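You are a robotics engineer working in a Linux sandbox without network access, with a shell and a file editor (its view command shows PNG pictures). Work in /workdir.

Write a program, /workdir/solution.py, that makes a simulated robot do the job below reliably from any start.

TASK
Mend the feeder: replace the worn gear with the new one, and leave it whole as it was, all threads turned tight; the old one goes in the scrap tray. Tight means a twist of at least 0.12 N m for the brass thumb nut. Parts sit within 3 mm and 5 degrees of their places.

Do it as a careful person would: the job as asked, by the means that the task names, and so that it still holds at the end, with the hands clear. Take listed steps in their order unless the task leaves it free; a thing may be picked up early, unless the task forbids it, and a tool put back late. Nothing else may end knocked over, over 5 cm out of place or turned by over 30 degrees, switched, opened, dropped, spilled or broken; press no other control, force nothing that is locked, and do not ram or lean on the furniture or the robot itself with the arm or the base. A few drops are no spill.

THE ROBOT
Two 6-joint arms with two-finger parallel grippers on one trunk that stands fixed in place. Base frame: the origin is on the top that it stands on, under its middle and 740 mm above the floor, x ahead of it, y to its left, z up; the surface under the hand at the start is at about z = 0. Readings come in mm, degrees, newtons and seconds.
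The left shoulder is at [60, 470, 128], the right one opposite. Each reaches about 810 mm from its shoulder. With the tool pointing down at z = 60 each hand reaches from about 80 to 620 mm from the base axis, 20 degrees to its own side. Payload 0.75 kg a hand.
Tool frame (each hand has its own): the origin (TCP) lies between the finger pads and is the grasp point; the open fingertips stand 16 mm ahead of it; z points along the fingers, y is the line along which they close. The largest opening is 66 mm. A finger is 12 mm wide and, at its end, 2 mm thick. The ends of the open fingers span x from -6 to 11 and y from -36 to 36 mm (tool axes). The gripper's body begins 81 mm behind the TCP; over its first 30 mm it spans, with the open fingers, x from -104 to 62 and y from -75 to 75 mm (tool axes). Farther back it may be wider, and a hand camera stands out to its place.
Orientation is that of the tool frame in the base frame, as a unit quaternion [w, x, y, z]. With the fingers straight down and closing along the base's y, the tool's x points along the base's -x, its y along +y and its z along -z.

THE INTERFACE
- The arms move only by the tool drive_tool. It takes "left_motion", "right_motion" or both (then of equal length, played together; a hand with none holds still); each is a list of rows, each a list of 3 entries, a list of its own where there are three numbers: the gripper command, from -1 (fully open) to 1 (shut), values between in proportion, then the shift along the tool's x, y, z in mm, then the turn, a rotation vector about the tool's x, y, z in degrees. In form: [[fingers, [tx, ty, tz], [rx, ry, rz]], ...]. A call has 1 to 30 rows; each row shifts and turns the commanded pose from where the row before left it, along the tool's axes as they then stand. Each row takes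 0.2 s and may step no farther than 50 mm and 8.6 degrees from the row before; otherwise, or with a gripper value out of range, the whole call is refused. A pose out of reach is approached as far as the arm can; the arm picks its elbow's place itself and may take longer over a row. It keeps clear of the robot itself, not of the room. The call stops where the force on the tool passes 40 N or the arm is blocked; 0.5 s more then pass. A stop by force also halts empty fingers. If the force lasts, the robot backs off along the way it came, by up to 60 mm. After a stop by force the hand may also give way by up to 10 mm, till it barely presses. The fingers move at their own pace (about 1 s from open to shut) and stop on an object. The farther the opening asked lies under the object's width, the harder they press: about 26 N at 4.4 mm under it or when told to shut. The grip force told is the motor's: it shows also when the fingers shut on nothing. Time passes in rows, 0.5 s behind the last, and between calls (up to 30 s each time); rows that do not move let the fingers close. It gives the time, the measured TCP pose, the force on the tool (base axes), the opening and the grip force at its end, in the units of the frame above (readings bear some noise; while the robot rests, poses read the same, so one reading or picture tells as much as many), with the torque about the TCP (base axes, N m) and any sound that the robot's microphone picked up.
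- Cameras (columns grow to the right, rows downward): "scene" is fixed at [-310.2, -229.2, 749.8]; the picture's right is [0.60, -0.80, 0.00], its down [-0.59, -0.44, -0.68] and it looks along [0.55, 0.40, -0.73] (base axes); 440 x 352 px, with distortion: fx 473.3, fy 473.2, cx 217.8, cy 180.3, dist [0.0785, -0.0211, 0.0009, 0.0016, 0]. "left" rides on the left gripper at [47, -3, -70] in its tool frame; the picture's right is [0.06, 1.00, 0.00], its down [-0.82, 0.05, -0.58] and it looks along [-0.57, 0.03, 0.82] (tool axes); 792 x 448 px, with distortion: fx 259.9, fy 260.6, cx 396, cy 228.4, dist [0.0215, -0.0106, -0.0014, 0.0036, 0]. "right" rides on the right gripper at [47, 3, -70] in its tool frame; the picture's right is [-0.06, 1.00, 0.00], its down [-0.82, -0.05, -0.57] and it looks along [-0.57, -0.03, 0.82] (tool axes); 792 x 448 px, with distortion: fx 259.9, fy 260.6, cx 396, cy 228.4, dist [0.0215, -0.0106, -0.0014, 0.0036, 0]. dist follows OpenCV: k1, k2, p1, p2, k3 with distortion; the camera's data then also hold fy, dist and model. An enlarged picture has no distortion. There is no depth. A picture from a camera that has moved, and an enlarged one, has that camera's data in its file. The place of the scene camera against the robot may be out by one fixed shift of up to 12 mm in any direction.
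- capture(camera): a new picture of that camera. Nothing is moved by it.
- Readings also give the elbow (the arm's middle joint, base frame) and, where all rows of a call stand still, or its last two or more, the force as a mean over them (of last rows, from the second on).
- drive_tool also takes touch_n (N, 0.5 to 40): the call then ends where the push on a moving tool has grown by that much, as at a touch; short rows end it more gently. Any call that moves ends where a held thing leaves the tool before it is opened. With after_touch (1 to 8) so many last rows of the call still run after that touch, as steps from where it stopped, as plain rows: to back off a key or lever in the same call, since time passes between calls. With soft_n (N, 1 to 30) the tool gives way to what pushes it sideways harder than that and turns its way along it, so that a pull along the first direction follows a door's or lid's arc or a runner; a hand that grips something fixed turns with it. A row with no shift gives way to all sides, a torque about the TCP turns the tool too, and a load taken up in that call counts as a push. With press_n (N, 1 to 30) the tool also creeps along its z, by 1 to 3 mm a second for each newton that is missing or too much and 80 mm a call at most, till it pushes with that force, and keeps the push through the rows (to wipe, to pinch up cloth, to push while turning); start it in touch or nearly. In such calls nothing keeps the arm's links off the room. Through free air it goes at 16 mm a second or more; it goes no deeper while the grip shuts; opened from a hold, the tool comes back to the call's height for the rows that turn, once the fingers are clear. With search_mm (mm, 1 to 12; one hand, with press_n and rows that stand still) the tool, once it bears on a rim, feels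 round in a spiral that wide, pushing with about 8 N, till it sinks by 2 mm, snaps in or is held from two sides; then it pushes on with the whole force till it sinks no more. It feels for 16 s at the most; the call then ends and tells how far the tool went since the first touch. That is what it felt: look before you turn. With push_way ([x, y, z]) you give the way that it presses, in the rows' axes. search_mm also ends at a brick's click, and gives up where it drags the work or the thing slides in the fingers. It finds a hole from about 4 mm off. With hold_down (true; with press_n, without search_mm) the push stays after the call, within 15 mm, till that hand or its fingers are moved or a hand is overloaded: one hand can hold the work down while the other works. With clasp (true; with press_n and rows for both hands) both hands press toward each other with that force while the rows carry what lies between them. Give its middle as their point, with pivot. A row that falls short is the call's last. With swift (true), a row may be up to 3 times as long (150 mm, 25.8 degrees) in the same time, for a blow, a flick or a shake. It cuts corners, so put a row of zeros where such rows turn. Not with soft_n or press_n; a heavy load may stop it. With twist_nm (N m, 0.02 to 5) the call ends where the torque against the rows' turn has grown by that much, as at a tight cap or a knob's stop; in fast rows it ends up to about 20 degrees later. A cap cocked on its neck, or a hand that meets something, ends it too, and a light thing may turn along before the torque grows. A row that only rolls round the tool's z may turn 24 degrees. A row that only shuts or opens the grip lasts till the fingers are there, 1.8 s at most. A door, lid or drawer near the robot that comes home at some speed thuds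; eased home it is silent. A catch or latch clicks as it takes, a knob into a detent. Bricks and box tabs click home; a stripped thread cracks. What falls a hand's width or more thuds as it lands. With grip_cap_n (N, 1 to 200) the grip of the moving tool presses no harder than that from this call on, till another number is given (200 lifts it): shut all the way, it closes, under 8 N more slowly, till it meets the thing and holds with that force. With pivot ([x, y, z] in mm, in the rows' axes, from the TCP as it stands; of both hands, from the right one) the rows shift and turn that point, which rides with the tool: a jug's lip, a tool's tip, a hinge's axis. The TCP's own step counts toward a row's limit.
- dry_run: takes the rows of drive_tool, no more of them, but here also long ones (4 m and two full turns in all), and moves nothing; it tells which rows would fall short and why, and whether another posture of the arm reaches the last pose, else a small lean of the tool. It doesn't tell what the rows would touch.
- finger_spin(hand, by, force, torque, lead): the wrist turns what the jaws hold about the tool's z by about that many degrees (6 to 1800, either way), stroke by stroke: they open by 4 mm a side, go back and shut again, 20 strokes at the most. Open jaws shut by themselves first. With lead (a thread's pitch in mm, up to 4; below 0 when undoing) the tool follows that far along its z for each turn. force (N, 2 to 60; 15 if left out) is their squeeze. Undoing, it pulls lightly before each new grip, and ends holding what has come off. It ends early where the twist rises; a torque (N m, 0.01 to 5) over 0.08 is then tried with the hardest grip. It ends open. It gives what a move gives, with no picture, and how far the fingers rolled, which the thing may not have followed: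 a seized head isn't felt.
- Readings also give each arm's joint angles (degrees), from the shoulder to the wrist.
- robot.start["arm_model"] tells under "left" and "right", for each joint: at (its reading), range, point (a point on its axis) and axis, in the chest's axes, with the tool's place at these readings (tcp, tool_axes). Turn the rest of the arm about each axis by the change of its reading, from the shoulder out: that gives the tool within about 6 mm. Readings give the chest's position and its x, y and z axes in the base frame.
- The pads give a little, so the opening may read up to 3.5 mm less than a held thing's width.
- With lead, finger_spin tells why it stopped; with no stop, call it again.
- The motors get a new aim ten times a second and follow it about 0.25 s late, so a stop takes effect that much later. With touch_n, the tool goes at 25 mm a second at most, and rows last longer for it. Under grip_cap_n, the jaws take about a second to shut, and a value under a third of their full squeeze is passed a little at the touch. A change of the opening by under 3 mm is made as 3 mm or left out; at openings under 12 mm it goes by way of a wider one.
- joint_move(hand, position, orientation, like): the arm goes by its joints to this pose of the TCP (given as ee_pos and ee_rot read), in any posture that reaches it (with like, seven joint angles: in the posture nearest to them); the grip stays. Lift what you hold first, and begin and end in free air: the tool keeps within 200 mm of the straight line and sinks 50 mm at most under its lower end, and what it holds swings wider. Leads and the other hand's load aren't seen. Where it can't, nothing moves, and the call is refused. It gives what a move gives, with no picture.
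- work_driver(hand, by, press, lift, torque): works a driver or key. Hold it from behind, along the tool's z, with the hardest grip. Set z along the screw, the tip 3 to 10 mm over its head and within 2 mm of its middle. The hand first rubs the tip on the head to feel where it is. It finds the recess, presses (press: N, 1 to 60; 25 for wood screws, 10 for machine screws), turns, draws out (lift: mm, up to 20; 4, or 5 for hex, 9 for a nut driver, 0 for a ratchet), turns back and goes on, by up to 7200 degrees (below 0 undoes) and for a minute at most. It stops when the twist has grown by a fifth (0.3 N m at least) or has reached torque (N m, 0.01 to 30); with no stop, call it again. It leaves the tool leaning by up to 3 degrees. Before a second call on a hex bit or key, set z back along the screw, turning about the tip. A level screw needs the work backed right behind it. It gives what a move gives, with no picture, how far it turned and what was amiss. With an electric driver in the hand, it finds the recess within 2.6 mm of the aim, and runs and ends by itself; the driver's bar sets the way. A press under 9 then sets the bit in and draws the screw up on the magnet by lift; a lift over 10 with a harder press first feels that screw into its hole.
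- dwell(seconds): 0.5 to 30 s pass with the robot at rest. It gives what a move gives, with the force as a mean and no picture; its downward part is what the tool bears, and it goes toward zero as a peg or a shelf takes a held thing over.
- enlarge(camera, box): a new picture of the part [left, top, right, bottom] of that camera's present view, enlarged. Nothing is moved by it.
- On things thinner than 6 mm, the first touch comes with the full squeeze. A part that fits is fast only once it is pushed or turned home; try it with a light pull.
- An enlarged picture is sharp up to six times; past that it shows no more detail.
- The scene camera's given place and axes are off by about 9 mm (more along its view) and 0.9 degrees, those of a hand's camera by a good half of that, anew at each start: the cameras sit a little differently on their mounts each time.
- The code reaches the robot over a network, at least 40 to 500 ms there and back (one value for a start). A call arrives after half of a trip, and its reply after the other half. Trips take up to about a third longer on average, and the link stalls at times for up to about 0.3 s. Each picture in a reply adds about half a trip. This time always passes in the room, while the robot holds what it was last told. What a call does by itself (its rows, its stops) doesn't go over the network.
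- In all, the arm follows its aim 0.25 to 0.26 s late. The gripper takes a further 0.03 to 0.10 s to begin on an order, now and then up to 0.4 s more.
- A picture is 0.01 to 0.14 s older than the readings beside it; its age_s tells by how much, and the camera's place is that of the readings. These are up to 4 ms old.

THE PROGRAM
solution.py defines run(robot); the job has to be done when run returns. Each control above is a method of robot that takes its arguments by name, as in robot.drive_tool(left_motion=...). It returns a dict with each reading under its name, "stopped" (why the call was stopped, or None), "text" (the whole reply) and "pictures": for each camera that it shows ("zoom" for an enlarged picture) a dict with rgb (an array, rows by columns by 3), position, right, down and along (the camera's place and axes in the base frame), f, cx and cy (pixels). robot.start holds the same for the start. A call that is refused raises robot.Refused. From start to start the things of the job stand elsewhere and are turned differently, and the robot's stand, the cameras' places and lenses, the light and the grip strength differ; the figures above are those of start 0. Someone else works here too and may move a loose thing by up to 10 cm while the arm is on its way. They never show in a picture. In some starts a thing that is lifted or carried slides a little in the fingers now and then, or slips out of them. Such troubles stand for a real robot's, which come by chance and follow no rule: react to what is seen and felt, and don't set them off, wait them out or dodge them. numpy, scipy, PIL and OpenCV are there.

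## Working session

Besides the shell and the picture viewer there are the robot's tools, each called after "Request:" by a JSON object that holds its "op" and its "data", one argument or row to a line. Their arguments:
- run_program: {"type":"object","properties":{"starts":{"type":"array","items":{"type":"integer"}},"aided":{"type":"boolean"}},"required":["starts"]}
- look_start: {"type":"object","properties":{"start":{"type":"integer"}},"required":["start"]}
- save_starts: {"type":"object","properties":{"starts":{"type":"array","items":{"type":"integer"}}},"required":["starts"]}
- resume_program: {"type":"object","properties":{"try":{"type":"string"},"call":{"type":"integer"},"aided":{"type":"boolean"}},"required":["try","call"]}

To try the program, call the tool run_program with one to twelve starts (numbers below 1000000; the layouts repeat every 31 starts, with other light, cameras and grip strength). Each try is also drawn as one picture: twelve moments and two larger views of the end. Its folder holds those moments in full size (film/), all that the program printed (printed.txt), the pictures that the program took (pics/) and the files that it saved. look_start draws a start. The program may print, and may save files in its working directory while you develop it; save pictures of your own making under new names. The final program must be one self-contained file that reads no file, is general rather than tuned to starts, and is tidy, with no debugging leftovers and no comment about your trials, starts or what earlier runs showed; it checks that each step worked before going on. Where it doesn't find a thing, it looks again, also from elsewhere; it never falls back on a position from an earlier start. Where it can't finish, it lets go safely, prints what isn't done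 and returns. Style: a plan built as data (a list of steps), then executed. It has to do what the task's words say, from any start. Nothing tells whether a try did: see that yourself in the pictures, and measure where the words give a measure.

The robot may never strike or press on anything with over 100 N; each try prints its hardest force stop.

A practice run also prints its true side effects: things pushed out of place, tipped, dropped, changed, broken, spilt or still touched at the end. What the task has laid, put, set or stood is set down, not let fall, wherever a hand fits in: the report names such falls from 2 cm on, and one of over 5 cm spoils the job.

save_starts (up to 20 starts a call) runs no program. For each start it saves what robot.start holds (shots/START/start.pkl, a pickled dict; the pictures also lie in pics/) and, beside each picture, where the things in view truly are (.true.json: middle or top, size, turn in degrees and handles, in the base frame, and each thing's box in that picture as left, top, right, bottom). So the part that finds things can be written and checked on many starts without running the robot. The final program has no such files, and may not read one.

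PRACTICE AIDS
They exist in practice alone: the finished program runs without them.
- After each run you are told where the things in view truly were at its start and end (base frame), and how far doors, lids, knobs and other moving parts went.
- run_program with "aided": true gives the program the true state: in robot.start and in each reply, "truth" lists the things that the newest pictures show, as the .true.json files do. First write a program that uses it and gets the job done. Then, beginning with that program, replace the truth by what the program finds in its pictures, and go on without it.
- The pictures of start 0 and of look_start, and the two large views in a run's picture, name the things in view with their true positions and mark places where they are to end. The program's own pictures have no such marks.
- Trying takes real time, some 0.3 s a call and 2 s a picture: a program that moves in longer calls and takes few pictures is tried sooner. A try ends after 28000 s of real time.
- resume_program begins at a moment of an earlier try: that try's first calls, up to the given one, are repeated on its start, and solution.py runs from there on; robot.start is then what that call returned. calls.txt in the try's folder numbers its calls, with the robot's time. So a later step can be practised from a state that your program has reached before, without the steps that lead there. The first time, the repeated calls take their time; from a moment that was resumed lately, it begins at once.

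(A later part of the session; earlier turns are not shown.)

View /workdir/runs/031_start57/film.png

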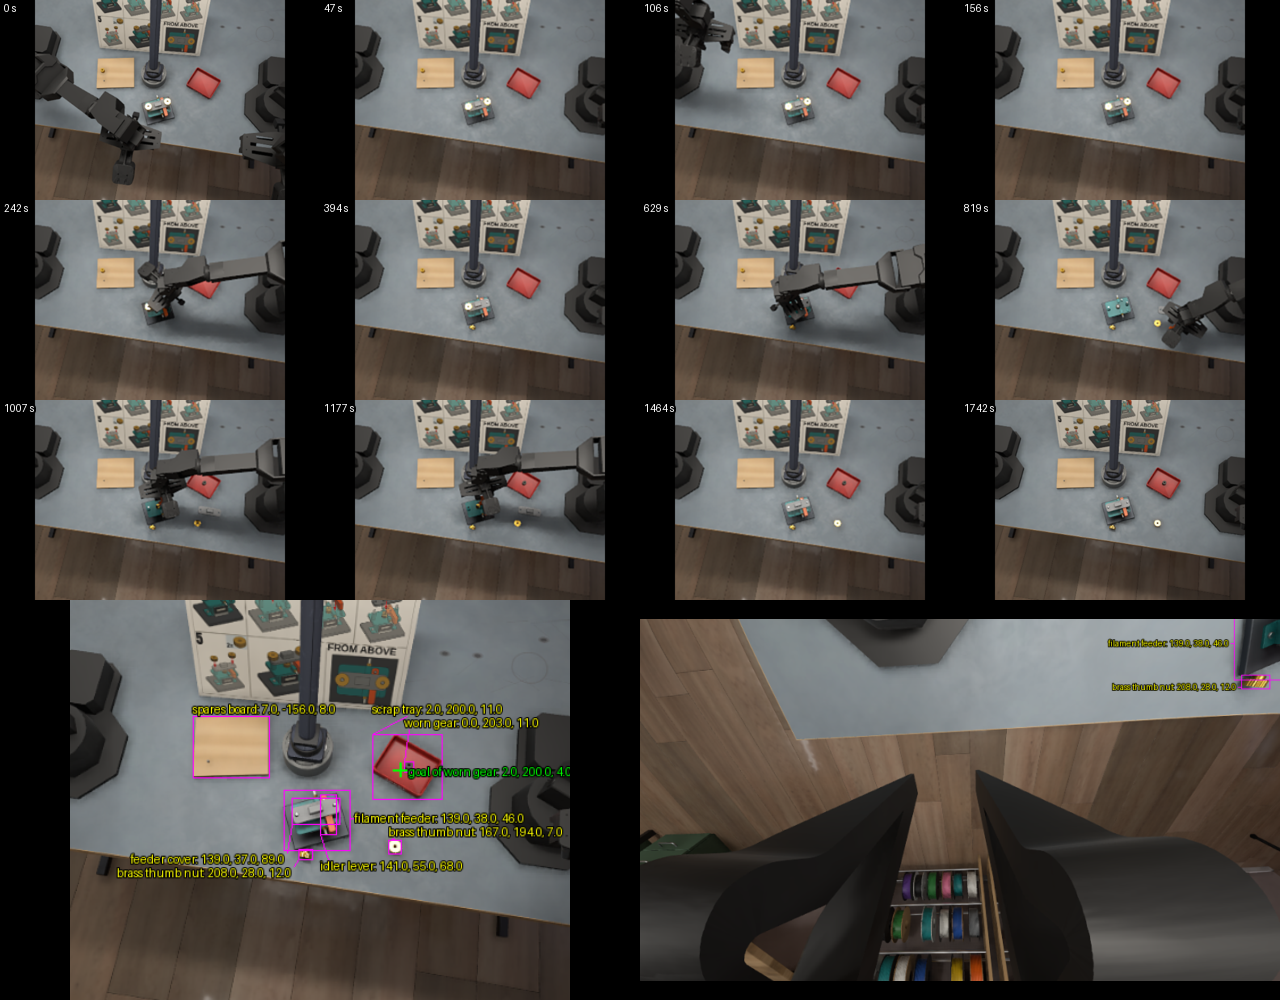

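```bash
cd /workdir && awk '$1>=478 && $1<=560' runs/031_start38/debug.txt | grep -v "settle\|overview" | cut -c1-150; echo; awk '$1>=760 && $1<=780' runs/031_start55/debug.txt | grep -v "settle\|overview" | cut -c1-150; echo; awk '$1>=30 && $1<=200' runs/031_start53/debug.txt | grep -v "settle\|overview" | cut -c1-150; echo;  awk '$1>=455 && $1<=500' runs/031_start44/debug.txt | grep -v "settle\|overview" | cut -c1-150; grep "aim\|landed\|felt" runs/031_start57/debug.txt | cut -c1-100
```

```text
480   in hand worn gear 0.83 [ 0.21  0.04 -0.61  0.15 -0.04 -0.  ] #82
484   scrap tray 25 1.00 [-1.8  -1.79 -0.36 -0.09  0.15 -0.24] at [ 43.45 194.53   0.23] #83
486   in hand worn gear 0.69 [-0.81 -0.02  0.62  0.03 -3.74 -0.01] #84
489     lower [ 45.73 192.91  31.53] 3.20
490     lower [ 45.88 193.7   27.22] 4.60
490     lower [ 45.63 193.72  24.93] 13.70
491     lower [ 45.84 193.73  23.85] 18.00
492     lower [ 45.5  193.04  21.26] 17.20
493     lower [ 45.61 192.82  20.64] 21.90
493   down worn gear [ 45.67 195.64   0.  ]
497   worn gear 5 0.34 [ 4.56  0.3   1.07 -0.    0.12 -0.47] at [ 41.07 195.12   1.09] #85
497 !! Trouble: the worn gear is not to be seen.
520   sighting worn gear 1.00 [171.8   29.88  -0.03] 0.07
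520   sighting worn gear 0.97 [ 38.28 196.41   7.65] 0.31
520   sighting worn gear 0.94 [125.55   9.49  -1.35] -0.02
520   sighting worn gear 0.62 [187.62 -41.99   0.07] -0.05
530   worn gear 40 0.00 [-12.05 -28.78  16.51   0.     0.     0.  ] at [159.79   1.08  20.51] #92
532   worn gear 40 0.99 [ 4.09  0.28  5.89 -0.02  0.01  0.07] at [ 42.38 196.7    9.89] #93
534   worn gear 8 0.75 [-0.14 -0.41 -0.92 -0.01 -0.03 -0.34] at [ 42.24 196.29   8.98] #94
537 == step 9 fit ('new gear',) call 362
546   new gear 25 0.86 [ 0.09  3.42  1.07  0.22 -0.17 -0.23] at [ 131.07 -174.49   11.05] #95
548   new gear 6 0.69 [ 1.   -0.07 -1.14 -0.06 -0.08 -1.69] at [ 132.07 -174.58    9.91] #96
552   take new gear [-0.85  0.51 -0.23  0.58 -0.2  -0.07] -0.50
555   in hand new gear 0.83 [-0.38  0.13  0.42 -0.01 -0.82  0.  ] #97
558   feeder 25 0.96 [ 9.52 -0.24  0.27 -0.13 -0.29  6.62] at [142.37  -5.7    0.27] #98
560   feeder 0 0.88 [-0.23 -0.63  0.42  0.05 -0.01 -0.06] at [142.78  -7.6    0.43] #99
560   in hand new gear 0.71 [ 0.11 -0.01 -0.35 -0.03 -0.11 -0.  ] #100

762   scrap tray 25 1.00 [ 1.89  0.75 -0.63  0.24 -0.03 -0.19] at [ -7.23 200.16  -0.12] #136
764   in hand worn gear 0.74 [-0.9   0.19  1.12 -0.07 -2.82  0.01] #137
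768     lower [ -3.39 201.27  28.53] 3.70
769     lower [ -3.25 202.87  25.73] 5.40
770     lower [ -3.12 203.88  23.07] 8.70
771     lower [ -3.39 204.07  22.35] 15.20
771   down worn gear [ -5.73 204.8    2.9 ]
776   worn gear 5 0.32 [-0.18  0.24 -1.05  0.14  0.02 -0.73] at [ -5.45 204.76   1.84] #138
776 !! Trouble: the worn gear is not to be seen.

33 friction [0.05 0.57 0.44 0.17 0.18 0.19]
34 == step 1 survey () call 21
55   sighting feeder 0.97 [117.45   6.67  -3.23] 98.79
55   sighting feeder 0.95 [121.33   8.27  -1.64] 99.76
55   sighting feeder 0.74 [130.24  14.54  -4.03] 99.78
68   feeder 40 0.94 [ 2.59 -0.98 -0.41  0.41 -0.45  1.02] at [118.02   9.38  -0.41] #8
74   feeder 50 0.96 [-0.35  0.74  0.69 -0.17  0.14  0.04] at [120.65   6.41   0.71] #9
82   feeder 50 0.98 [ 1.8   0.03 -2.11 -0.76 -0.15 -1.03] at [119.13   8.72  -2.11] #10
82   sighting scrap tray 0.66 [  4.22 149.7   -1.27] 155.51
93   scrap tray 40 0.55 [-16.8    0.35   0.65   0.    -0.05   2.42] at [ 19.37 142.42   0.65] #11
114   sighting scrap tray 0.67 [  2.36 146.68   2.45] 158.03
122   scrap tray 40 0.56 [ 1.92 -1.3  -1.87  0.05  0.11  0.02] at [  1.06 148.61  -1.87] #18
143   sighting scrap tray 0.81 [  6.78 152.4    1.07] 158.18
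143   sighting scrap tray 0.60 [  7.36 161.03  -0.86] 157.74
150   scrap tray 40 0.55 [ 4.57  4.33  0.87 -0.05 -0.08 -0.16] at [  0.92 150.07   0.87] #25
152   scrap tray 40 0.45 [ 0.32 -5.01 -2.34 -0.11  0.03  0.28] at [  8.96 165.79  -2.34] #26
152 !! Trouble: the scrap tray cannot be found.
161   feeder 50 0.95 [ 0.78 -5.72 -0.63  0.22 -0.12  0.94] at [119.82   7.85  -0.6 ] #27
170   feeder 50 0.98 [-0.17  7.2   0.64  0.02 -0.04 -0.99] at [114.24   6.06   0.63] #28
170   sighting scrap tray 0.80 [  8.63 150.65   0.87] 158.21
170   sighting scrap tray 0.60 [  9.21 160.47  -0.88] 157.93
181   scrap tray 40 0.57 [-14.58   6.28   0.67  -0.05   0.12  -0.28] at [ 19.84 139.4    0.67] #29
184   scrap tray 40 0.55 [ 3.61 10.3   6.61  0.12  0.18 -0.03] at [  1.99 152.28   6.61] #30

455   feeder 25 0.97 [ 0.58  0.26 -0.02  0.16 -0.09  0.17] at [140.03 -54.98  -0.02] #92
457   feeder 0 0.97 [ 0.3  -0.09  0.09 -0.12  0.01 -0.19] at [139.58 -55.94   0.09] #93
465   take lever [-0.36 -0.17  0.39  0.27 -0.14  0.25] -2.00
468     TEXT stopped in row 7 (right hand): the held thing left the tool; the commanded pose is now the measured one
468     STOPPED stopped in row 7 (right hand): the held thing left the tool; the commanded pose is now the measured one [163.41 -40.35 102.92]
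468 !! Trouble: the lever slipped out of the fingers.
474   feeder 25 0.90 [-0.67  0.41 -0.06  0.08  0.06  0.17] at [139.17 -54.78  -0.06] #94
474   lever 12 0.97 [-0.4   0.23  0.49  0.1  -0.18 -0.81] at [162.62 -40.59  58.49] #95
478   feeder 25 0.98 [ 0.3  -0.11 -0.19  0.09 -0.08  0.01] at [139.72 -55.51  -0.19] #96
480   feeder 0 0.96 [ 0.52 -0.05  0.26 -0.19  0.01 -0.18] at [139.61 -56.14   0.26] #97
485   take lever [ 0.39 -0.65 -0.23  0.4  -0.03 -0.17] -2.70
490   in hand lever 0.90 [ 0.27  0.09  0.79  0.03 -0.19  0.09] #98
490   place lever 12.00 [ 252. -324.] -60.00
494   room 8.79 #99
494   in hand lever 0.84 [ 0.1   0.01  0.25  0.16 -1.87 -0.07] #100
498     lower [ 252.09 -324.13   34.29] 6.20
499     lower [ 252.39 -323.89   32.42] 9.60
500     lower [ 252.59 -323.69   32.33] 23.00
500   down lever [ 251.32 -324.31    1.96]
887   aim (0, 0) [ 0.29  0.55  0.01  0.18 -0.36  0.18]
893   aim (0, 0) [-0.19 -0.17 -0.11 -0.11 -0.03  0.07]
896   landed [-0.2   1.5  13.43  0.13 -0.09 -0.1 ] 8.10 
896   felt -0.80 [  0.29  -1.06  14.1    0.13   0.2  179.9 ]
903   aim (0, 0) [-0.14  0.3   0.07 -0.   -0.11  0.08]
911   landed [ 0.26 -0.49  0.8   0.07  0.25 -0.12] 13.10 
953   aim (0, 0) [-1.24  1.11 -0.69 -0.36  0.05 -0.04]
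957   aim (0, 0) [ 0.21 -0.15 -0.07 -0.16  0.04 -0.15]
962   landed [ 2.13  0.52 18.89 -0.11 -0.8  -0.08] 6.40 
962   felt -0.53 [ 2.15  0.86 19.3  -0.11 -0.8  -0.08]
972   aim (0, 0) [-0.95 -0.25 -1.12  0.5   0.17 -0.09]
974   aim (0, 0) [-0.06 -0.21 -1.19  0.47  0.18  0.04]
980   landed [ 1.44  1.49 19.36  0.12 -0.25 -0.19] 7.00 
980   felt -0.45 [ 1.43  1.44 19.3   0.12 -0.25 -0.19]
990   aim (0, 0) [ 0.02 -2.59  0.53  0.06 -0.06 -0.15]
997   aim (0, 0) [ 0.25 -0.04 -0.87  0.01 -0.07 -0.05]
1002   landed [-0.89  1.46 19.29  3.75 -0.83  0.1 ] 7.90 
1002   felt -0.46 [-0.89  1.47 19.3   3.75 -0.83  0.1 ]
1013   aim (0.8, 0) [-0.2  -0.19 -0.88 -0.09 -0.39 -0.34]
1019   landed [-0.55  1.61 19.47  0.26 -0.29 -0.3 ] 7.90 
1019   felt -0.23 [-0.57  1.45 19.3   0.26 -0.29 -0.3 ]
1030   aim (-0.8, 0) [ 0.23  0.82  0.08  0.76 -0.08 -0.02]
1037   aim (-0.8, 0) [ 0.73  0.12  0.08  0.37 -0.24  0.26]
1043   aim (-0.8, 0) [ 0.31  0.3   0.81  0.16 -0.01  0.08]
1048   landed [-0.81  0.12 18.41 -0.01 -0.47 -0.1 ] 6.30 
1048   felt -1.46 [-0.73  0.96 19.3  -0.01 -0.47 -0.1 ]
1059   aim (0, 0) [-1.28  1.5  -0.17  0.91  0.47  0.11]
1066   aim (0, 0) [-1.19 -0.19 -0.17 -0.18  0.37 -0.19]
1070   aim (0, 0) [-0.02  0.14 -0.14 -0.14 -0.04 -0.14]
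1073   landed [-0.1  -0.26 20.05  0.27 -0.55 -0.  ] 6.50 
1073   felt -0.43 [-0.17 -0.95 19.3   0.27 -0.55 -0.  ]
1084   aim (0, 0.7) [-0.   -0.27 -0.36  0.42  0.07  0.13]
1090   landed [ 1.78 -0.35 19.43  2.43 -0.18 -0.13] 7.20 
1090   felt -0.25 [ 1.77 -0.47 19.3   2.43 -0.18 -0.13]
1101   aim (0, -0.7) [-1.08  0.07  0.69  0.1   0.35 -0.24]
1108   aim (0, -0.7) [ 1.43  0.81 -0.45 -0.25 -0.14  0.09]
1115   aim (0, -0.7) [-1.54  2.19 -1.4   0.23 -0.51 -0.14]
1120   landed [-3.1   0.04 19.32 -0.13 -0.25  0.03] 10.10 
1120   felt -0.23 [-3.1   0.03 19.3  -0.13 -0.25  0.03]
1128   aim (1.5, 0) [-0.45 -0.33 -1.2  -0.22 -0.29  0.07]
1133   landed [ 0.87  0.64 19.38 -0.05 -0.6  -0.01] 8.90 
1133   felt -0.11 [ 0.87  0.55 19.3  -0.05 -0.6  -0.01]
1144   aim (-1.5, 0) [1.85 0.81 0.03 0.58 0.1  0.13]
1151   aim (-1.5, 0) [ 0.18 -1.38 -0.2   0.33 -0.04 -0.25]
1156   aim (-1.5, 0) [-0.32  0.14 -0.51  0.16  0.02 -0.31]
1163   landed [ 1.21 -2.57 19.13 -0.16 -1.07  0.37] 11.90 
1163   felt -0.35 [ 1.23 -2.4  19.3  -0.16 -1.07  0.37]
1183   aim (0, 0) [-0.33  0.06 -0.13 -0.32  0.27 -0.03]
1193   landed [ 0.07 -0.27 -0.11 -1.15 -1.09 -0.22] 12.80 
1236   aim (0, 0) [ 0.52  0.52 -0.58 -0.4  -0.07 -0.07]
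1238   aim (0, 0) [-0.08 -0.55 -1.18 -0.52 -0.04 -0.07]
1248   landed [ 0.13 -0.1   0.4  -0.41 -0.38 -0.09] 9.90 
```

```bash
cd /workdir; ls; wc -l src/*.py; ls dev; cat src/a_geom.py src/b_shape.py
```

```text
dev
pics
runs
shots
solution.py
src
start0
tmp
   78 src/a_geom.py
  120 src/b_shape.py
   55 src/b_things.py
  186 src/c_view.py
  262 src/d_arm.py
  174 src/e_see.py
  329 src/f_bench.py
  473 src/g_job.py
 1677 total
__pycache__
an1.py
an10.py
an11.py
an12.py
an13.py
an14.py
an15.py
an16.py
an17.py
an18.py
an19.py
an2.py
an20.py
an21.py
an22.py
an23.py
an24.py
an3.py
an4.py
an5.py
an6.py
an7.py
an8.py
an9.py
ba.py
build.py
drift.py
lib.py
mont.py
room.py
sheet.py
show.py
sight.py
sight2.py
summ.py
t1.py
t2.py
x1.py
x2.py
x3.py
x4.py
x5.py
x6.py
x7.py
x8.py
x9.py
xh.py
xl.py
from functools import lru_cache

import cv2
import numpy as np
from scipy.spatial.transform import Rotation
DEBUG = print


# ---------------------------------------------------------------- geometry (mm, degrees)

def frame(pos=(0, 0, 0), rot=None):
    T = np.eye(4)
    T[:3, 3] = pos
    if rot is not None:
        T[:3, :3] = rot
    return T


def shift(x=0.0, y=0.0, z=0.0):
    return frame((x, y, z))


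def turn(x=0.0, y=0.0, z=0.0):
    return frame(rot=Rotation.from_rotvec([x, y, z], degrees=True).as_matrix())


def inv(T):
    return frame(-T[:3, :3].T @ T[:3, 3], T[:3, :3].T)


def apply(T, points):
    return np.asarray(points, float) @ T[:3, :3].T + T[:3, 3]


def rotvec(T):
    return Rotation.from_matrix(T[:3, :3]).as_rotvec(degrees=True)


def twist(T):
    """A small pose as six numbers: shift, then turn."""
    return np.r_[T[:3, 3], rotvec(T)]


def untwist(v):
    return shift(*v[:3]) @ turn(*v[3:])


def heading(T):
    return np.degrees(np.arctan2(T[1, 0], T[0, 0]))


def level(T, z):
    return shift(T[0, 3], T[1, 3], z) @ turn(z=heading(T))


def lean(T):
    """Angle between a pose's z axis and the z axis of the frame that it is given in."""
    return np.degrees(np.arccos(np.clip(T[2, 2], -1, 1)))


def wrap(angle, period=360.0):
    return (angle + period / 2) % period - period / 2


def unit(v):
    return v / (np.linalg.norm(v, axis=-1, keepdims=True) + 1e-12)


def norm(v):
    return float(np.linalg.norm(v))


def apart(a, b):
    """Distance between two poses as seen from above."""
    return norm(a[:2, 3] - b[:2, 3])


DOWN = turn(y=180)


# ---------------------------------------------------------------- shapes of the things

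# Each material with the colours in which it may show; "rest" is whatever lies behind.
COLOURS = {
    "rest": [(130, 137, 143), (215, 175, 125)],
    "black": [(50, 50, 55)],
    "finger": [(28, 26, 25)],
    "teal": [(35, 115, 110)],
    "orange": [(200, 95, 50)],
    "red": [(175, 45, 42)],
    "wood": [(215, 175, 125)],
    "grey": [(85, 85, 88), (175, 175, 180)],
    "worn": [(60, 55, 52), (140, 132, 125)],
    "steel": [(70, 70, 70), (200, 200, 200)],
    "white": [(215, 212, 205)],
    "brass": [(150, 110, 30), (255, 250, 215)],
    "hole": [(35, 24, 10)],
}
MATERIALS = list(COLOURS)


def circle(radius, x=0.0, y=0.0, n=32):
    a = (np.arange(n) + 0.5) * 2 * np.pi / n
    return np.c_[x + radius * np.cos(a), y + radius * np.sin(a)]


def oblong(x0, x1, y0, y1, corner=0.0, n=3):
    """Outline of a rectangle whose corners are rounded in n straight pieces."""
    if corner <= 0:
        return np.array([[x1, y1], [x0, y1], [x0, y0], [x1, y0]], float)
    centres = oblong(x0 + corner, x1 - corner, y0 + corner, y1 - corner)
    return np.array([c + corner * np.array([np.cos(a), np.sin(a)]) for k, c in enumerate(centres)
                     for a in (k + np.arange(n + 1) / n) * np.pi / 2])


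class Solid:
    """A convex solid between two anticlockwise outlines, grown by a rounding radius."""

    def __init__(self, material, low, high, rounding=0.0, weight=1.0, crease=False, foot=True):
        self.material = MATERIALS.index(material)
        self.low, self.high, self.rounding = low, high, rounding
        self.weight, self.crease, self.foot = weight, crease, foot
        following = np.roll(low, -1, 0), np.roll(high, -1, 0)
        self.sides = unit(np.cross(following[0] - high, following[1] - low))
        self.up = unit(np.cross(high, following[1]).sum(0))
        self.normals = np.vstack([self.sides, self.up, -self.up])
        self.offsets = (self.normals @ np.vstack([low, high]).T).max(1) + 0.8 * rounding

    def edges(self):
        """Each edge as its two ends, its two faces' normals, and whether it shows as a crease."""
        for i, side in enumerate(self.sides):
            k = (i + 1) % len(self.sides)
            yield self.high[i], self.high[k], side, self.up, self.crease
            yield self.low[i], self.high[i], side, self.sides[i - 1], False
            if self.foot:
                yield self.low[i], self.low[k], side, -self.up, self.crease


def prism(material, outline, z0, z1, pose=np.eye(4), **options):
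    low, high = (apply(pose, np.c_[outline, np.full(len(outline), z)]) for z in (z0, z1))
    return Solid(material, low, high, **options)


def block(material, x0, x1, y0, y1, z0, z1, r=0.0, **options):
    return prism(material, oblong(x0 + r, x1 - r, y0 + r, y1 - r), z0 + r, z1 - r, rounding=r, **options)


def cone(material, r0, r1, z0, z1, x=0.0, y=0.0, n=16, **options):
    low, high = (np.c_[circle(r, x, y, n), np.full(n, z)] for r, z in ((r0, z0), (r1, z1)))
    return Solid(material, low, high, **options)


class Shape:
    """A rigid thing: solids, the rims of its bores as (x, y, z, radius, up or down), and points along all edges."""

    def __init__(self, solids, bores=(), spacing=1.0):
        self.solids = solids
        rows = []
        for index, solid in enumerate(solids):
            for a, b, n0, n1, crease in solid.edges() if solid.weight else ():
                count = max(1, round(norm(b - a) / spacing))
                rows += [np.r_[a + (b - a) * (k + 0.5) / count, unit(b - a), n0, n1,
                               solid.rounding, solid.weight, solid.material, index, crease]
                         for k in range(count)]
        for x, y, z, radius, way in bores:
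            rows += [np.r_[x + radius * c, y + radius * s, z, -s, c, 0, -c, -s, 0, 0, 0, way,
                           0, 1, solids[0].material, -1, 2] for c, s in circle(1, n=24)]
        rows = np.array(rows)
        for index, solid in enumerate(solids):
            buried = (rows[:, :3] @ solid.normals.T < solid.offsets + 0.01).all(1)
            rows = rows[~(buried & (rows[:, 14] == solid.material) & (rows[:, 15] != index) & (rows[:, 16] != 2))]
        self.points, self.tangents, self.n0, self.n1 = np.split(rows[:, :12], 4, axis=1)
        self.rounding, self.weight = rows[:, 12], rows[:, 13]
        self.material, self.index, self.kind = rows[:, 14:].astype(int).T
        self.corners = np.vstack([np.vstack([s.low, s.high]) for s in solids])
        self.size = np.ptp(self.corners, axis=0).max()
        self.middle = (self.corners.min(0) + self.corners.max(0)) / 2
        self.bound = np.linalg.norm(self.corners - self.middle, axis=1).max() + 2

    def hit(self, eye, rays):
        """Depth and material at which rays from the eye first meet the shape (inf and 0 for a miss)."""
        depth, material = np.full(len(rays), np.inf), np.zeros(len(rays), int)
        if np.linalg.norm(np.cross(unit(rays), self.middle - eye), axis=1).min(initial=np.inf) > self.bound:
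            return depth, material
        for solid in self.solids:
            slope = rays @ solid.normals.T
            slope[np.abs(slope) < 1e-9] = 1e-9
            t = (solid.offsets - solid.normals @ eye) / slope
            enter, leave = np.where(slope < 0, t, 0).max(1), np.where(slope > 0, t, np.inf).min(1)
            nearer = (enter < leave) & (enter < depth)
            depth[nearer], material[nearer] = enter[nearer], solid.material
        return depth, material


def joined(shapes):
    """One shape from (shape, pose) pairs."""
    return Shape([Solid(MATERIALS[s.material], apply(T, s.low), apply(T, s.high), s.rounding, s.weight, s.crease, s.foot)
                  for shape, T in shapes for s in shape.solids], spacing=2)
```

```bash
cd /workdir; cat src/b_things.py src/c_view.py
```

```text
# The feeder's frame: origin on the table under the shaft, x along the cover towards the lever.
# A part's frame: origin at the foot of its bore (the cover: between its bores), axes as when fitted.

def feeder_shape():
    solids = [block("black", -55.3, 55.3, -45.25, 45.25, 0, 10.4, 1.5, foot=False),
              prism("teal", oblong(-43, 43, -29, 29, 6), 52, 58),
              block("teal", -29, 29, -15, 15, 14, 52, weight=0),
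              block("teal", -47, 47, -15, 15, 10, 14, weight=0),
              block("teal", 28, 34, -25, -17, 58, 66.5, weight=0)]
    for x, y, top in ((0, 0, 72.1), (20, 19, 77.3)):
        solids += [prism("teal", circle(2.5, x, y, 8), 58, top - 1, weight=0),
                   prism("steel", circle(1.8, x, y, 16), top - 0.2, top)]
    for side in (1, -1):
        outward = shift(8, 0, 63.4) @ turn(x=-90 * side)
        solids += [block("teal", 3.2, 12.4, *sorted([12.5 * side, 29 * side]), 58, 67.8, 0.7),
                   prism("brass", circle(4, n=6), 29, 33, outward, weight=0),
                   prism("white", circle(1.8, n=16), 33, 43.1, outward),
                   prism("teal", circle(6, 35 * side), 58, 80.2, crease=True),
                   prism("steel", circle(3, 35 * side, n=16), 80, 90.5),
                   cone("steel", 3, 2.05, 90.5, 92.4, 35 * side, crease=True)]
    return Shape(solids)


@lru_cache
def finger_shape(opening):
    """The ends of both fingers in the tool's frame."""
    root = np.array([[17.25, 22.1, -30], [-12.35, 22.1, -30], [-18.45, 4.5, -30], [17.25, 4.5, -30]])
    tip = np.array([[8.05, 1.8, 16.1], [-1.85, 1.8, 16.1], [-1.85, 0, 16.1], [8.05, 0, 16.1]])
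    root, tip = root + [0, opening / 2, 0], tip + [0, opening / 2, 0]
    return Shape([Solid("finger", root, tip, foot=False),
                  Solid("finger", (root * [1, -1, 1])[::-1], (tip * [1, -1, 1])[::-1], foot=False)], spacing=0.6)


def nut_shape(wheel):
    return Shape(wheel + [prism("brass", circle(7.4), 0, 5, crease=True)],
                 [(0, 0, 14, 3.3, 1), (0, 0, 0, 3.3, -1)], spacing=0.5)


def gear_shape(material):
    return Shape([cone(material, 8.0, 7.65, 0, 14, n=32, crease=True)],
                 [(0, 0, 14, 2.7, 1), (0, 0, 0, 2.7, -1)], spacing=0.5)


FEEDER = feeder_shape()
TRAY = Shape([prism("red", oblong(-55, 55, -45, 45, 8), 0, 22)], spacing=2)
NUT = nut_shape([prism("brass", circle(12.1), 5, 14, crease=True)])
FLUTED_NUT = nut_shape([prism("brass", circle(12.45, n=6), 5, 14, turn(z=15 * k), crease=True) for k in range(4)])
COVER = Shape([prism("grey", oblong(-43, 43, -15, 15, 6.2, 2), 0, 6), block("grey", -13, 13, -7, 7, 4, 18, 1.5)],
              [(x, 0, z, 3.56, way) for x in (35, -35) for z, way in ((6, 1), (0, -1))])
LEVER = Shape([prism("orange", oblong(-6, 6, -63, 7, 4), 0, 20), prism("orange", oblong(-16, 0, -26, -12, 3), 15, 20),
               prism("steel", circle(2.35, -3.6, -19, 16), 20, 20.3),
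               prism("steel", circle(5.5, -3.6, -19, 16), 3, 8, weight=0)],
              [(0, 0, 20, 2.9, 1), (0, 0, 0, 2.9, -1)])


# ---------------------------------------------------------------- fitting shapes to pictures

def tone(rgb):
    """Brightness and two colour contrasts, whose differences hardly depend on the light."""
    log = np.log(np.asarray(rgb, np.float32) + 14)
    return np.stack([log.mean(-1) * 0.6, log[..., 0] - log[..., 1], log[..., 1] - log[..., 2]], -1)


def expected_steps():
    """For each inner and outer material, the ways in which the tone may step across their edge."""
    steps = np.zeros((len(MATERIALS), len(MATERIALS), 4, 3), np.float32)
    for i, inner in enumerate(COLOURS.values()):
        for k, outer in enumerate(COLOURS.values()):
            ways = [unit(tone(b) - tone(a)) for a in inner for b in outer] if i != k else [(1, 0, 0), (-1, 0, 0)]
            steps[i, k] = (ways * 4)[:4]
    return steps


STEPS = expected_steps()


class View:
    """A picture without distortion. Poses of things in it are given in the camera's frame."""

    def __init__(self, picture):
        self.rgb = picture["rgb"]
        self.f, self.centre = picture["f"], np.array([picture["cx"], picture["cy"]])
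        if picture.get("dist") is not None:
            cx, cy = self.centre
            lens = np.array([[self.f, 0, cx], [0, picture["fy"], cy], [0, 0, 1]])
            ideal = np.array([[self.f, 0, cx], [0, self.f, cy], [0, 0, 1]])
            self.rgb = cv2.undistort(self.rgb, lens, np.array(picture["dist"], float), None, ideal)
        axes = np.array([picture["right"], picture["down"], picture["along"]]).T
        self.pose = frame(picture["position"], Rotation.from_matrix(axes).as_matrix())
        self.size = np.array(self.rgb.shape[1::-1])
        self.smooth = cv2.GaussianBlur(self.rgb.astype(np.float32), (0, 0), 0.9)
        self.coarse = {}

    def project(self, points):
        return self.f * points[..., :2] / np.maximum(points[..., 2:], 1.0) + self.centre

    def rays(self, pixels):
        flat = (np.asarray(pixels, float) - self.centre) / self.f
        return np.concatenate([flat, np.ones_like(flat[..., :1])], -1)

    def inside(self, pixels, margin=0):
        return ((pixels >= margin) & (pixels <= self.size - 1 - margin)).all(-1)

    def colours(self, pixels):
        pixels = np.asarray(pixels, np.float32)
        return cv2.remap(self.smooth, pixels[..., 0], pixels[..., 1], cv2.INTER_LINEAR, None, cv2.BORDER_REPLICATE)

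    def cast(self, pixels, things):
        """Depth and material of what the (shape, pose) pairs show at these pixels."""
        rays = self.rays(pixels)
        depth, material = np.full(len(rays), np.inf), np.zeros(len(rays), int)
        for shape, pose in things:
            d, m = shape.hit(inv(pose)[:3, 3], rays @ pose[:3, :3])
            material[d < depth] = m[d < depth]
            depth = np.minimum(d, depth)
        return depth, material

    def outline(self, shape, pose, others=()):
        """The shape's edge points that should show, each with its normal, tone steps and weight."""
        sight = unit(inv(pose)[:3, 3] - shape.points)
        facing0, facing1 = (sight * shape.n0).sum(1), (sight * shape.n1).sum(1)
        contour = (facing0 * facing1 < 0) & (shape.kind != 2)
        crease = (shape.kind == 1) & (facing0 > 0.1) & (facing1 > 0.1)
        keep = np.flatnonzero(contour | crease | ((shape.kind == 2) & (facing1 > 0.3)))
        outward = unit(np.cross(shape.tangents[keep], sight[keep]))
        away = shape.n0[keep] + contour[keep, None] * shape.n1[keep]
        outward *= np.sign((outward * away).sum(1))[:, None]
        points = shape.points[keep] + outward * shape.rounding[keep, None]
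        seen = apply(pose, points)
        pixels = self.project(seen)
        ahead = unit(self.project(apply(pose, points + 0.1 * shape.tangents[keep])) - pixels)
        normals = ahead[:, ::-1] * [1, -1]
        normals *= np.sign(((self.project(apply(pose, points + 0.1 * outward)) - pixels) * normals).sum(1))[:, None]
        gap = np.maximum(2.5, 0.45 * self.f / seen[:, 2:] * (0.8 + shape.rounding[keep, None] / 2))
        depth, material = self.cast(np.vstack([pixels - gap * normals, pixels + gap * normals]),
                                    [(shape, pose), *others])
        (inner_depth, outer_depth), (inner, outer) = np.split(depth, 2), np.split(material, 2)
        own, line = shape.material[keep], contour[keep]
        good = self.inside(pixels, 5) & (seen[:, 2] > 10) & (inner == own) & (inner_depth > seen[:, 2] - 6)
        good &= np.where(line, (outer != own) & (outer_depth > seen[:, 2] - 0.5), outer == own)
        outer = np.where(shape.kind[keep] == 2, MATERIALS.index("hole"), outer)
        slant = np.sqrt(1 - (shape.tangents[keep] * sight[keep]).sum(1) ** 2)
        weights = shape.weight[keep] * slant * np.where(crease[keep], 0.5, 1.0)
        return points[good], normals[good], STEPS[own[good], outer[good]], weights[good], keep[good]

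    def find_edges(self, pixels, normals, steps, reach):
        """Offset along each normal of the likeliest edge within reach, and how clear it is (0 to 1)."""
        n = int(np.ceil(reach)) + 4
        offsets = np.arange(-n, n + 1)
        line = pixels[:, None] + offsets[None, :, None] * normals[:, None]
        side = 1.5 * (normals[:, ::-1] * [1, -1])[:, None]
        profile = (self.colours(line - side) + self.colours(line) + self.colours(line + side)) / 3
        tones = tone(profile)
        change = tones[:, 2:] - tones[:, :-2]
        size = np.linalg.norm(change, axis=-1) + 1e-6
        along = np.einsum("nkc,nwc->nkw", change, steps).max(-1).clip(0)
        score = along * along / size
        peak = np.zeros(score.shape, bool)
        peak[:, 3:-3] = ((score >= np.roll(score, 1, 1)) & (score >= np.roll(score, -1, 1)))[:, 3:-3]
        merit = peak * score / (score + 0.12) * np.exp(-0.5 * (offsets[1:-1] / reach) ** 2)
        rows, best = np.arange(len(pixels)), merit.argmax(1).clip(3, 2 * n - 5)
        window = profile[rows[:, None], best[:, None] + np.arange(-2, 5)]
        rise = np.einsum("nkc,nc->nk", np.diff(window, axis=1), unit(window[:, 5] - window[:, 1])).clip(0)
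        rise = (rise - 0.3 * rise.max(1, keepdims=True)).clip(0) + 1e-6
        found = offsets[best + 1] + rise @ np.arange(-2.5, 3) / rise.sum(1)
        return found, (peak[rows, best] * (score[rows, best] - 0.015) / 0.05).clip(0, 1)

    def fit(self, shape, pose, spread, others=(), reaches=(12, 8, 5, 3, 2.5), prior=None, about=np.eye(4)):
        """Refine a pose to the edges; spread says how far off it may be along and about the axes of "about".

        Returns the pose, the share of the outline that lies on edges, and the pose's covariance."""
        prior = pose if prior is None else prior
        carry = np.kron(np.eye(2), about[:3, :3].T)
        carry[:3, 3:] = np.radians(about[:3, :3].T @ np.cross(np.eye(3), about[:3, 3]).T)
        stiffness = carry.T @ np.diag(1 / np.asarray(spread, float) ** 2) @ carry
        share, information = 0.0, stiffness
        for reach in reaches:
            points, normals, steps, weights, _ = self.outline(shape, pose, others)
            if len(points) < 8:
                return pose, 0.0, np.linalg.inv(stiffness)
            pixels = self.project(apply(pose, points))
            found, clear = self.find_edges(pixels, normals, steps, reach)
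            targets = pixels + found[:, None] * normals
            for width in np.geomspace(reach * 0.6, max(0.7, reach * 0.2), 5):
                seen = apply(pose, points)
                misses = ((targets - self.project(seen)) * normals).sum(1)
                pull = np.c_[normals, -(normals * seen[:, :2]).sum(1) / seen[:, 2]] * self.f / seen[:, 2:]
                pull = pull @ pose[:3, :3]
                jacobian = np.c_[pull, np.radians(np.cross(points, pull))]
                trust = weights * clear / (1 + (misses / width) ** 2) ** 2 / (2.5 * width) ** 2
                information = jacobian.T @ (jacobian * trust[:, None]) + stiffness
                gradient = jacobian.T @ (trust * misses) + stiffness @ twist(inv(pose) @ prior)
                pose = pose @ untwist(np.linalg.solve(information, gradient))
            share = float((weights * (clear > 0.3) * (np.abs(misses) < 1.5)).sum() / weights.sum())
        return pose, share, np.linalg.inv(information)

    def edge_map(self, cell, sector, ways):
        """On a coarse grid, how clearly (0 to 255) the tone steps in one of these ways towards one of 16 directions."""
        if cell not in self.coarse:
            tones = cv2.GaussianBlur(tone(self.smooth), (0, 0), 0.6 * cell)[::cell, ::cell]
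            self.coarse[cell] = np.gradient(tones, axis=(1, 0))
        key = cell, sector, ways.tobytes()
        if key not in self.coarse:
            dx, dy = self.coarse[cell]
            c, s = np.float32([np.cos(sector * np.pi / 8), np.sin(sector * np.pi / 8)])
            across = np.max(cv2.split(cv2.transform(c * dx + s * dy, ways)), 0)
            lengthwise = np.sqrt(cv2.transform((c * dy - s * dx) ** 2, np.ones((1, 3))))
            self.coarse[key] = (2550 * (across - 0.7 * lengthwise)).clip(0, 255).astype(np.uint8)
        return self.coarse[key]

    def sweep(self, shape, poses, reach, others=(), cell=3):
        """Try each pose at all shifts in the picture up to reach; gives (score, pose), best first."""
        n, results = int(reach / cell) + 1, []
        for pose in poses:
            points, normals, steps, weights, _ = self.outline(shape, pose, others)
            if len(points) < 8:
                continue
            stride = max(1, len(points) // 150)
            cells = np.round(self.project(apply(pose, points)) / cell).astype(int)
            sectors = np.round(np.arctan2(normals[:, 1], normals[:, 0]) * 8 / np.pi).astype(int) % 16
            votes = np.zeros((2 * n + 1, 2 * n + 1), np.float32)
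            for (u, v), sector, ways, weight in zip(*(a[::stride] for a in (cells, sectors, steps, weights))):
                window = self.edge_map(cell, sector, ways)[max(0, v - n):v + n + 1, max(0, u - n):u + n + 1]
                top, left = max(0, n - v), max(0, n - u)
                votes[top:top + window.shape[0], left:left + window.shape[1]] += np.float32(weight / 255) * window
            v, u = np.unravel_index(votes.argmax(), votes.shape)
            middle = apply(pose, points).mean(0)
            moved = self.rays(self.project(middle) + cell * (np.array([u, v]) - n)) * middle[2]
            results.append((votes[v, u] / weights[::stride].sum(), shift(*(moved - middle)) @ pose))
        return sorted(results, key=lambda r: -r[0])

    def locate(self, shape, guesses, slack, spread, others=(), about=np.eye(4), keep=2):
        """The best fit from guesses that may be off by slack (mm) across the line of sight."""
        scale = self.f / max(30, apply(guesses[0], shape.middle)[2])
        cell = int(np.clip(scale * shape.size / 70, 2, 6))
        starts = [pose for _, pose in self.sweep(shape, guesses, slack * scale, others, cell)[:keep]]
        reaches = [*np.geomspace(4 * cell, 3, 4), 2.5]
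        fits = [self.fit(shape, pose, spread, others, reaches, about=about) for pose in starts or guesses[:1]]
        return max(fits, key=lambda fit: fit[1])
```

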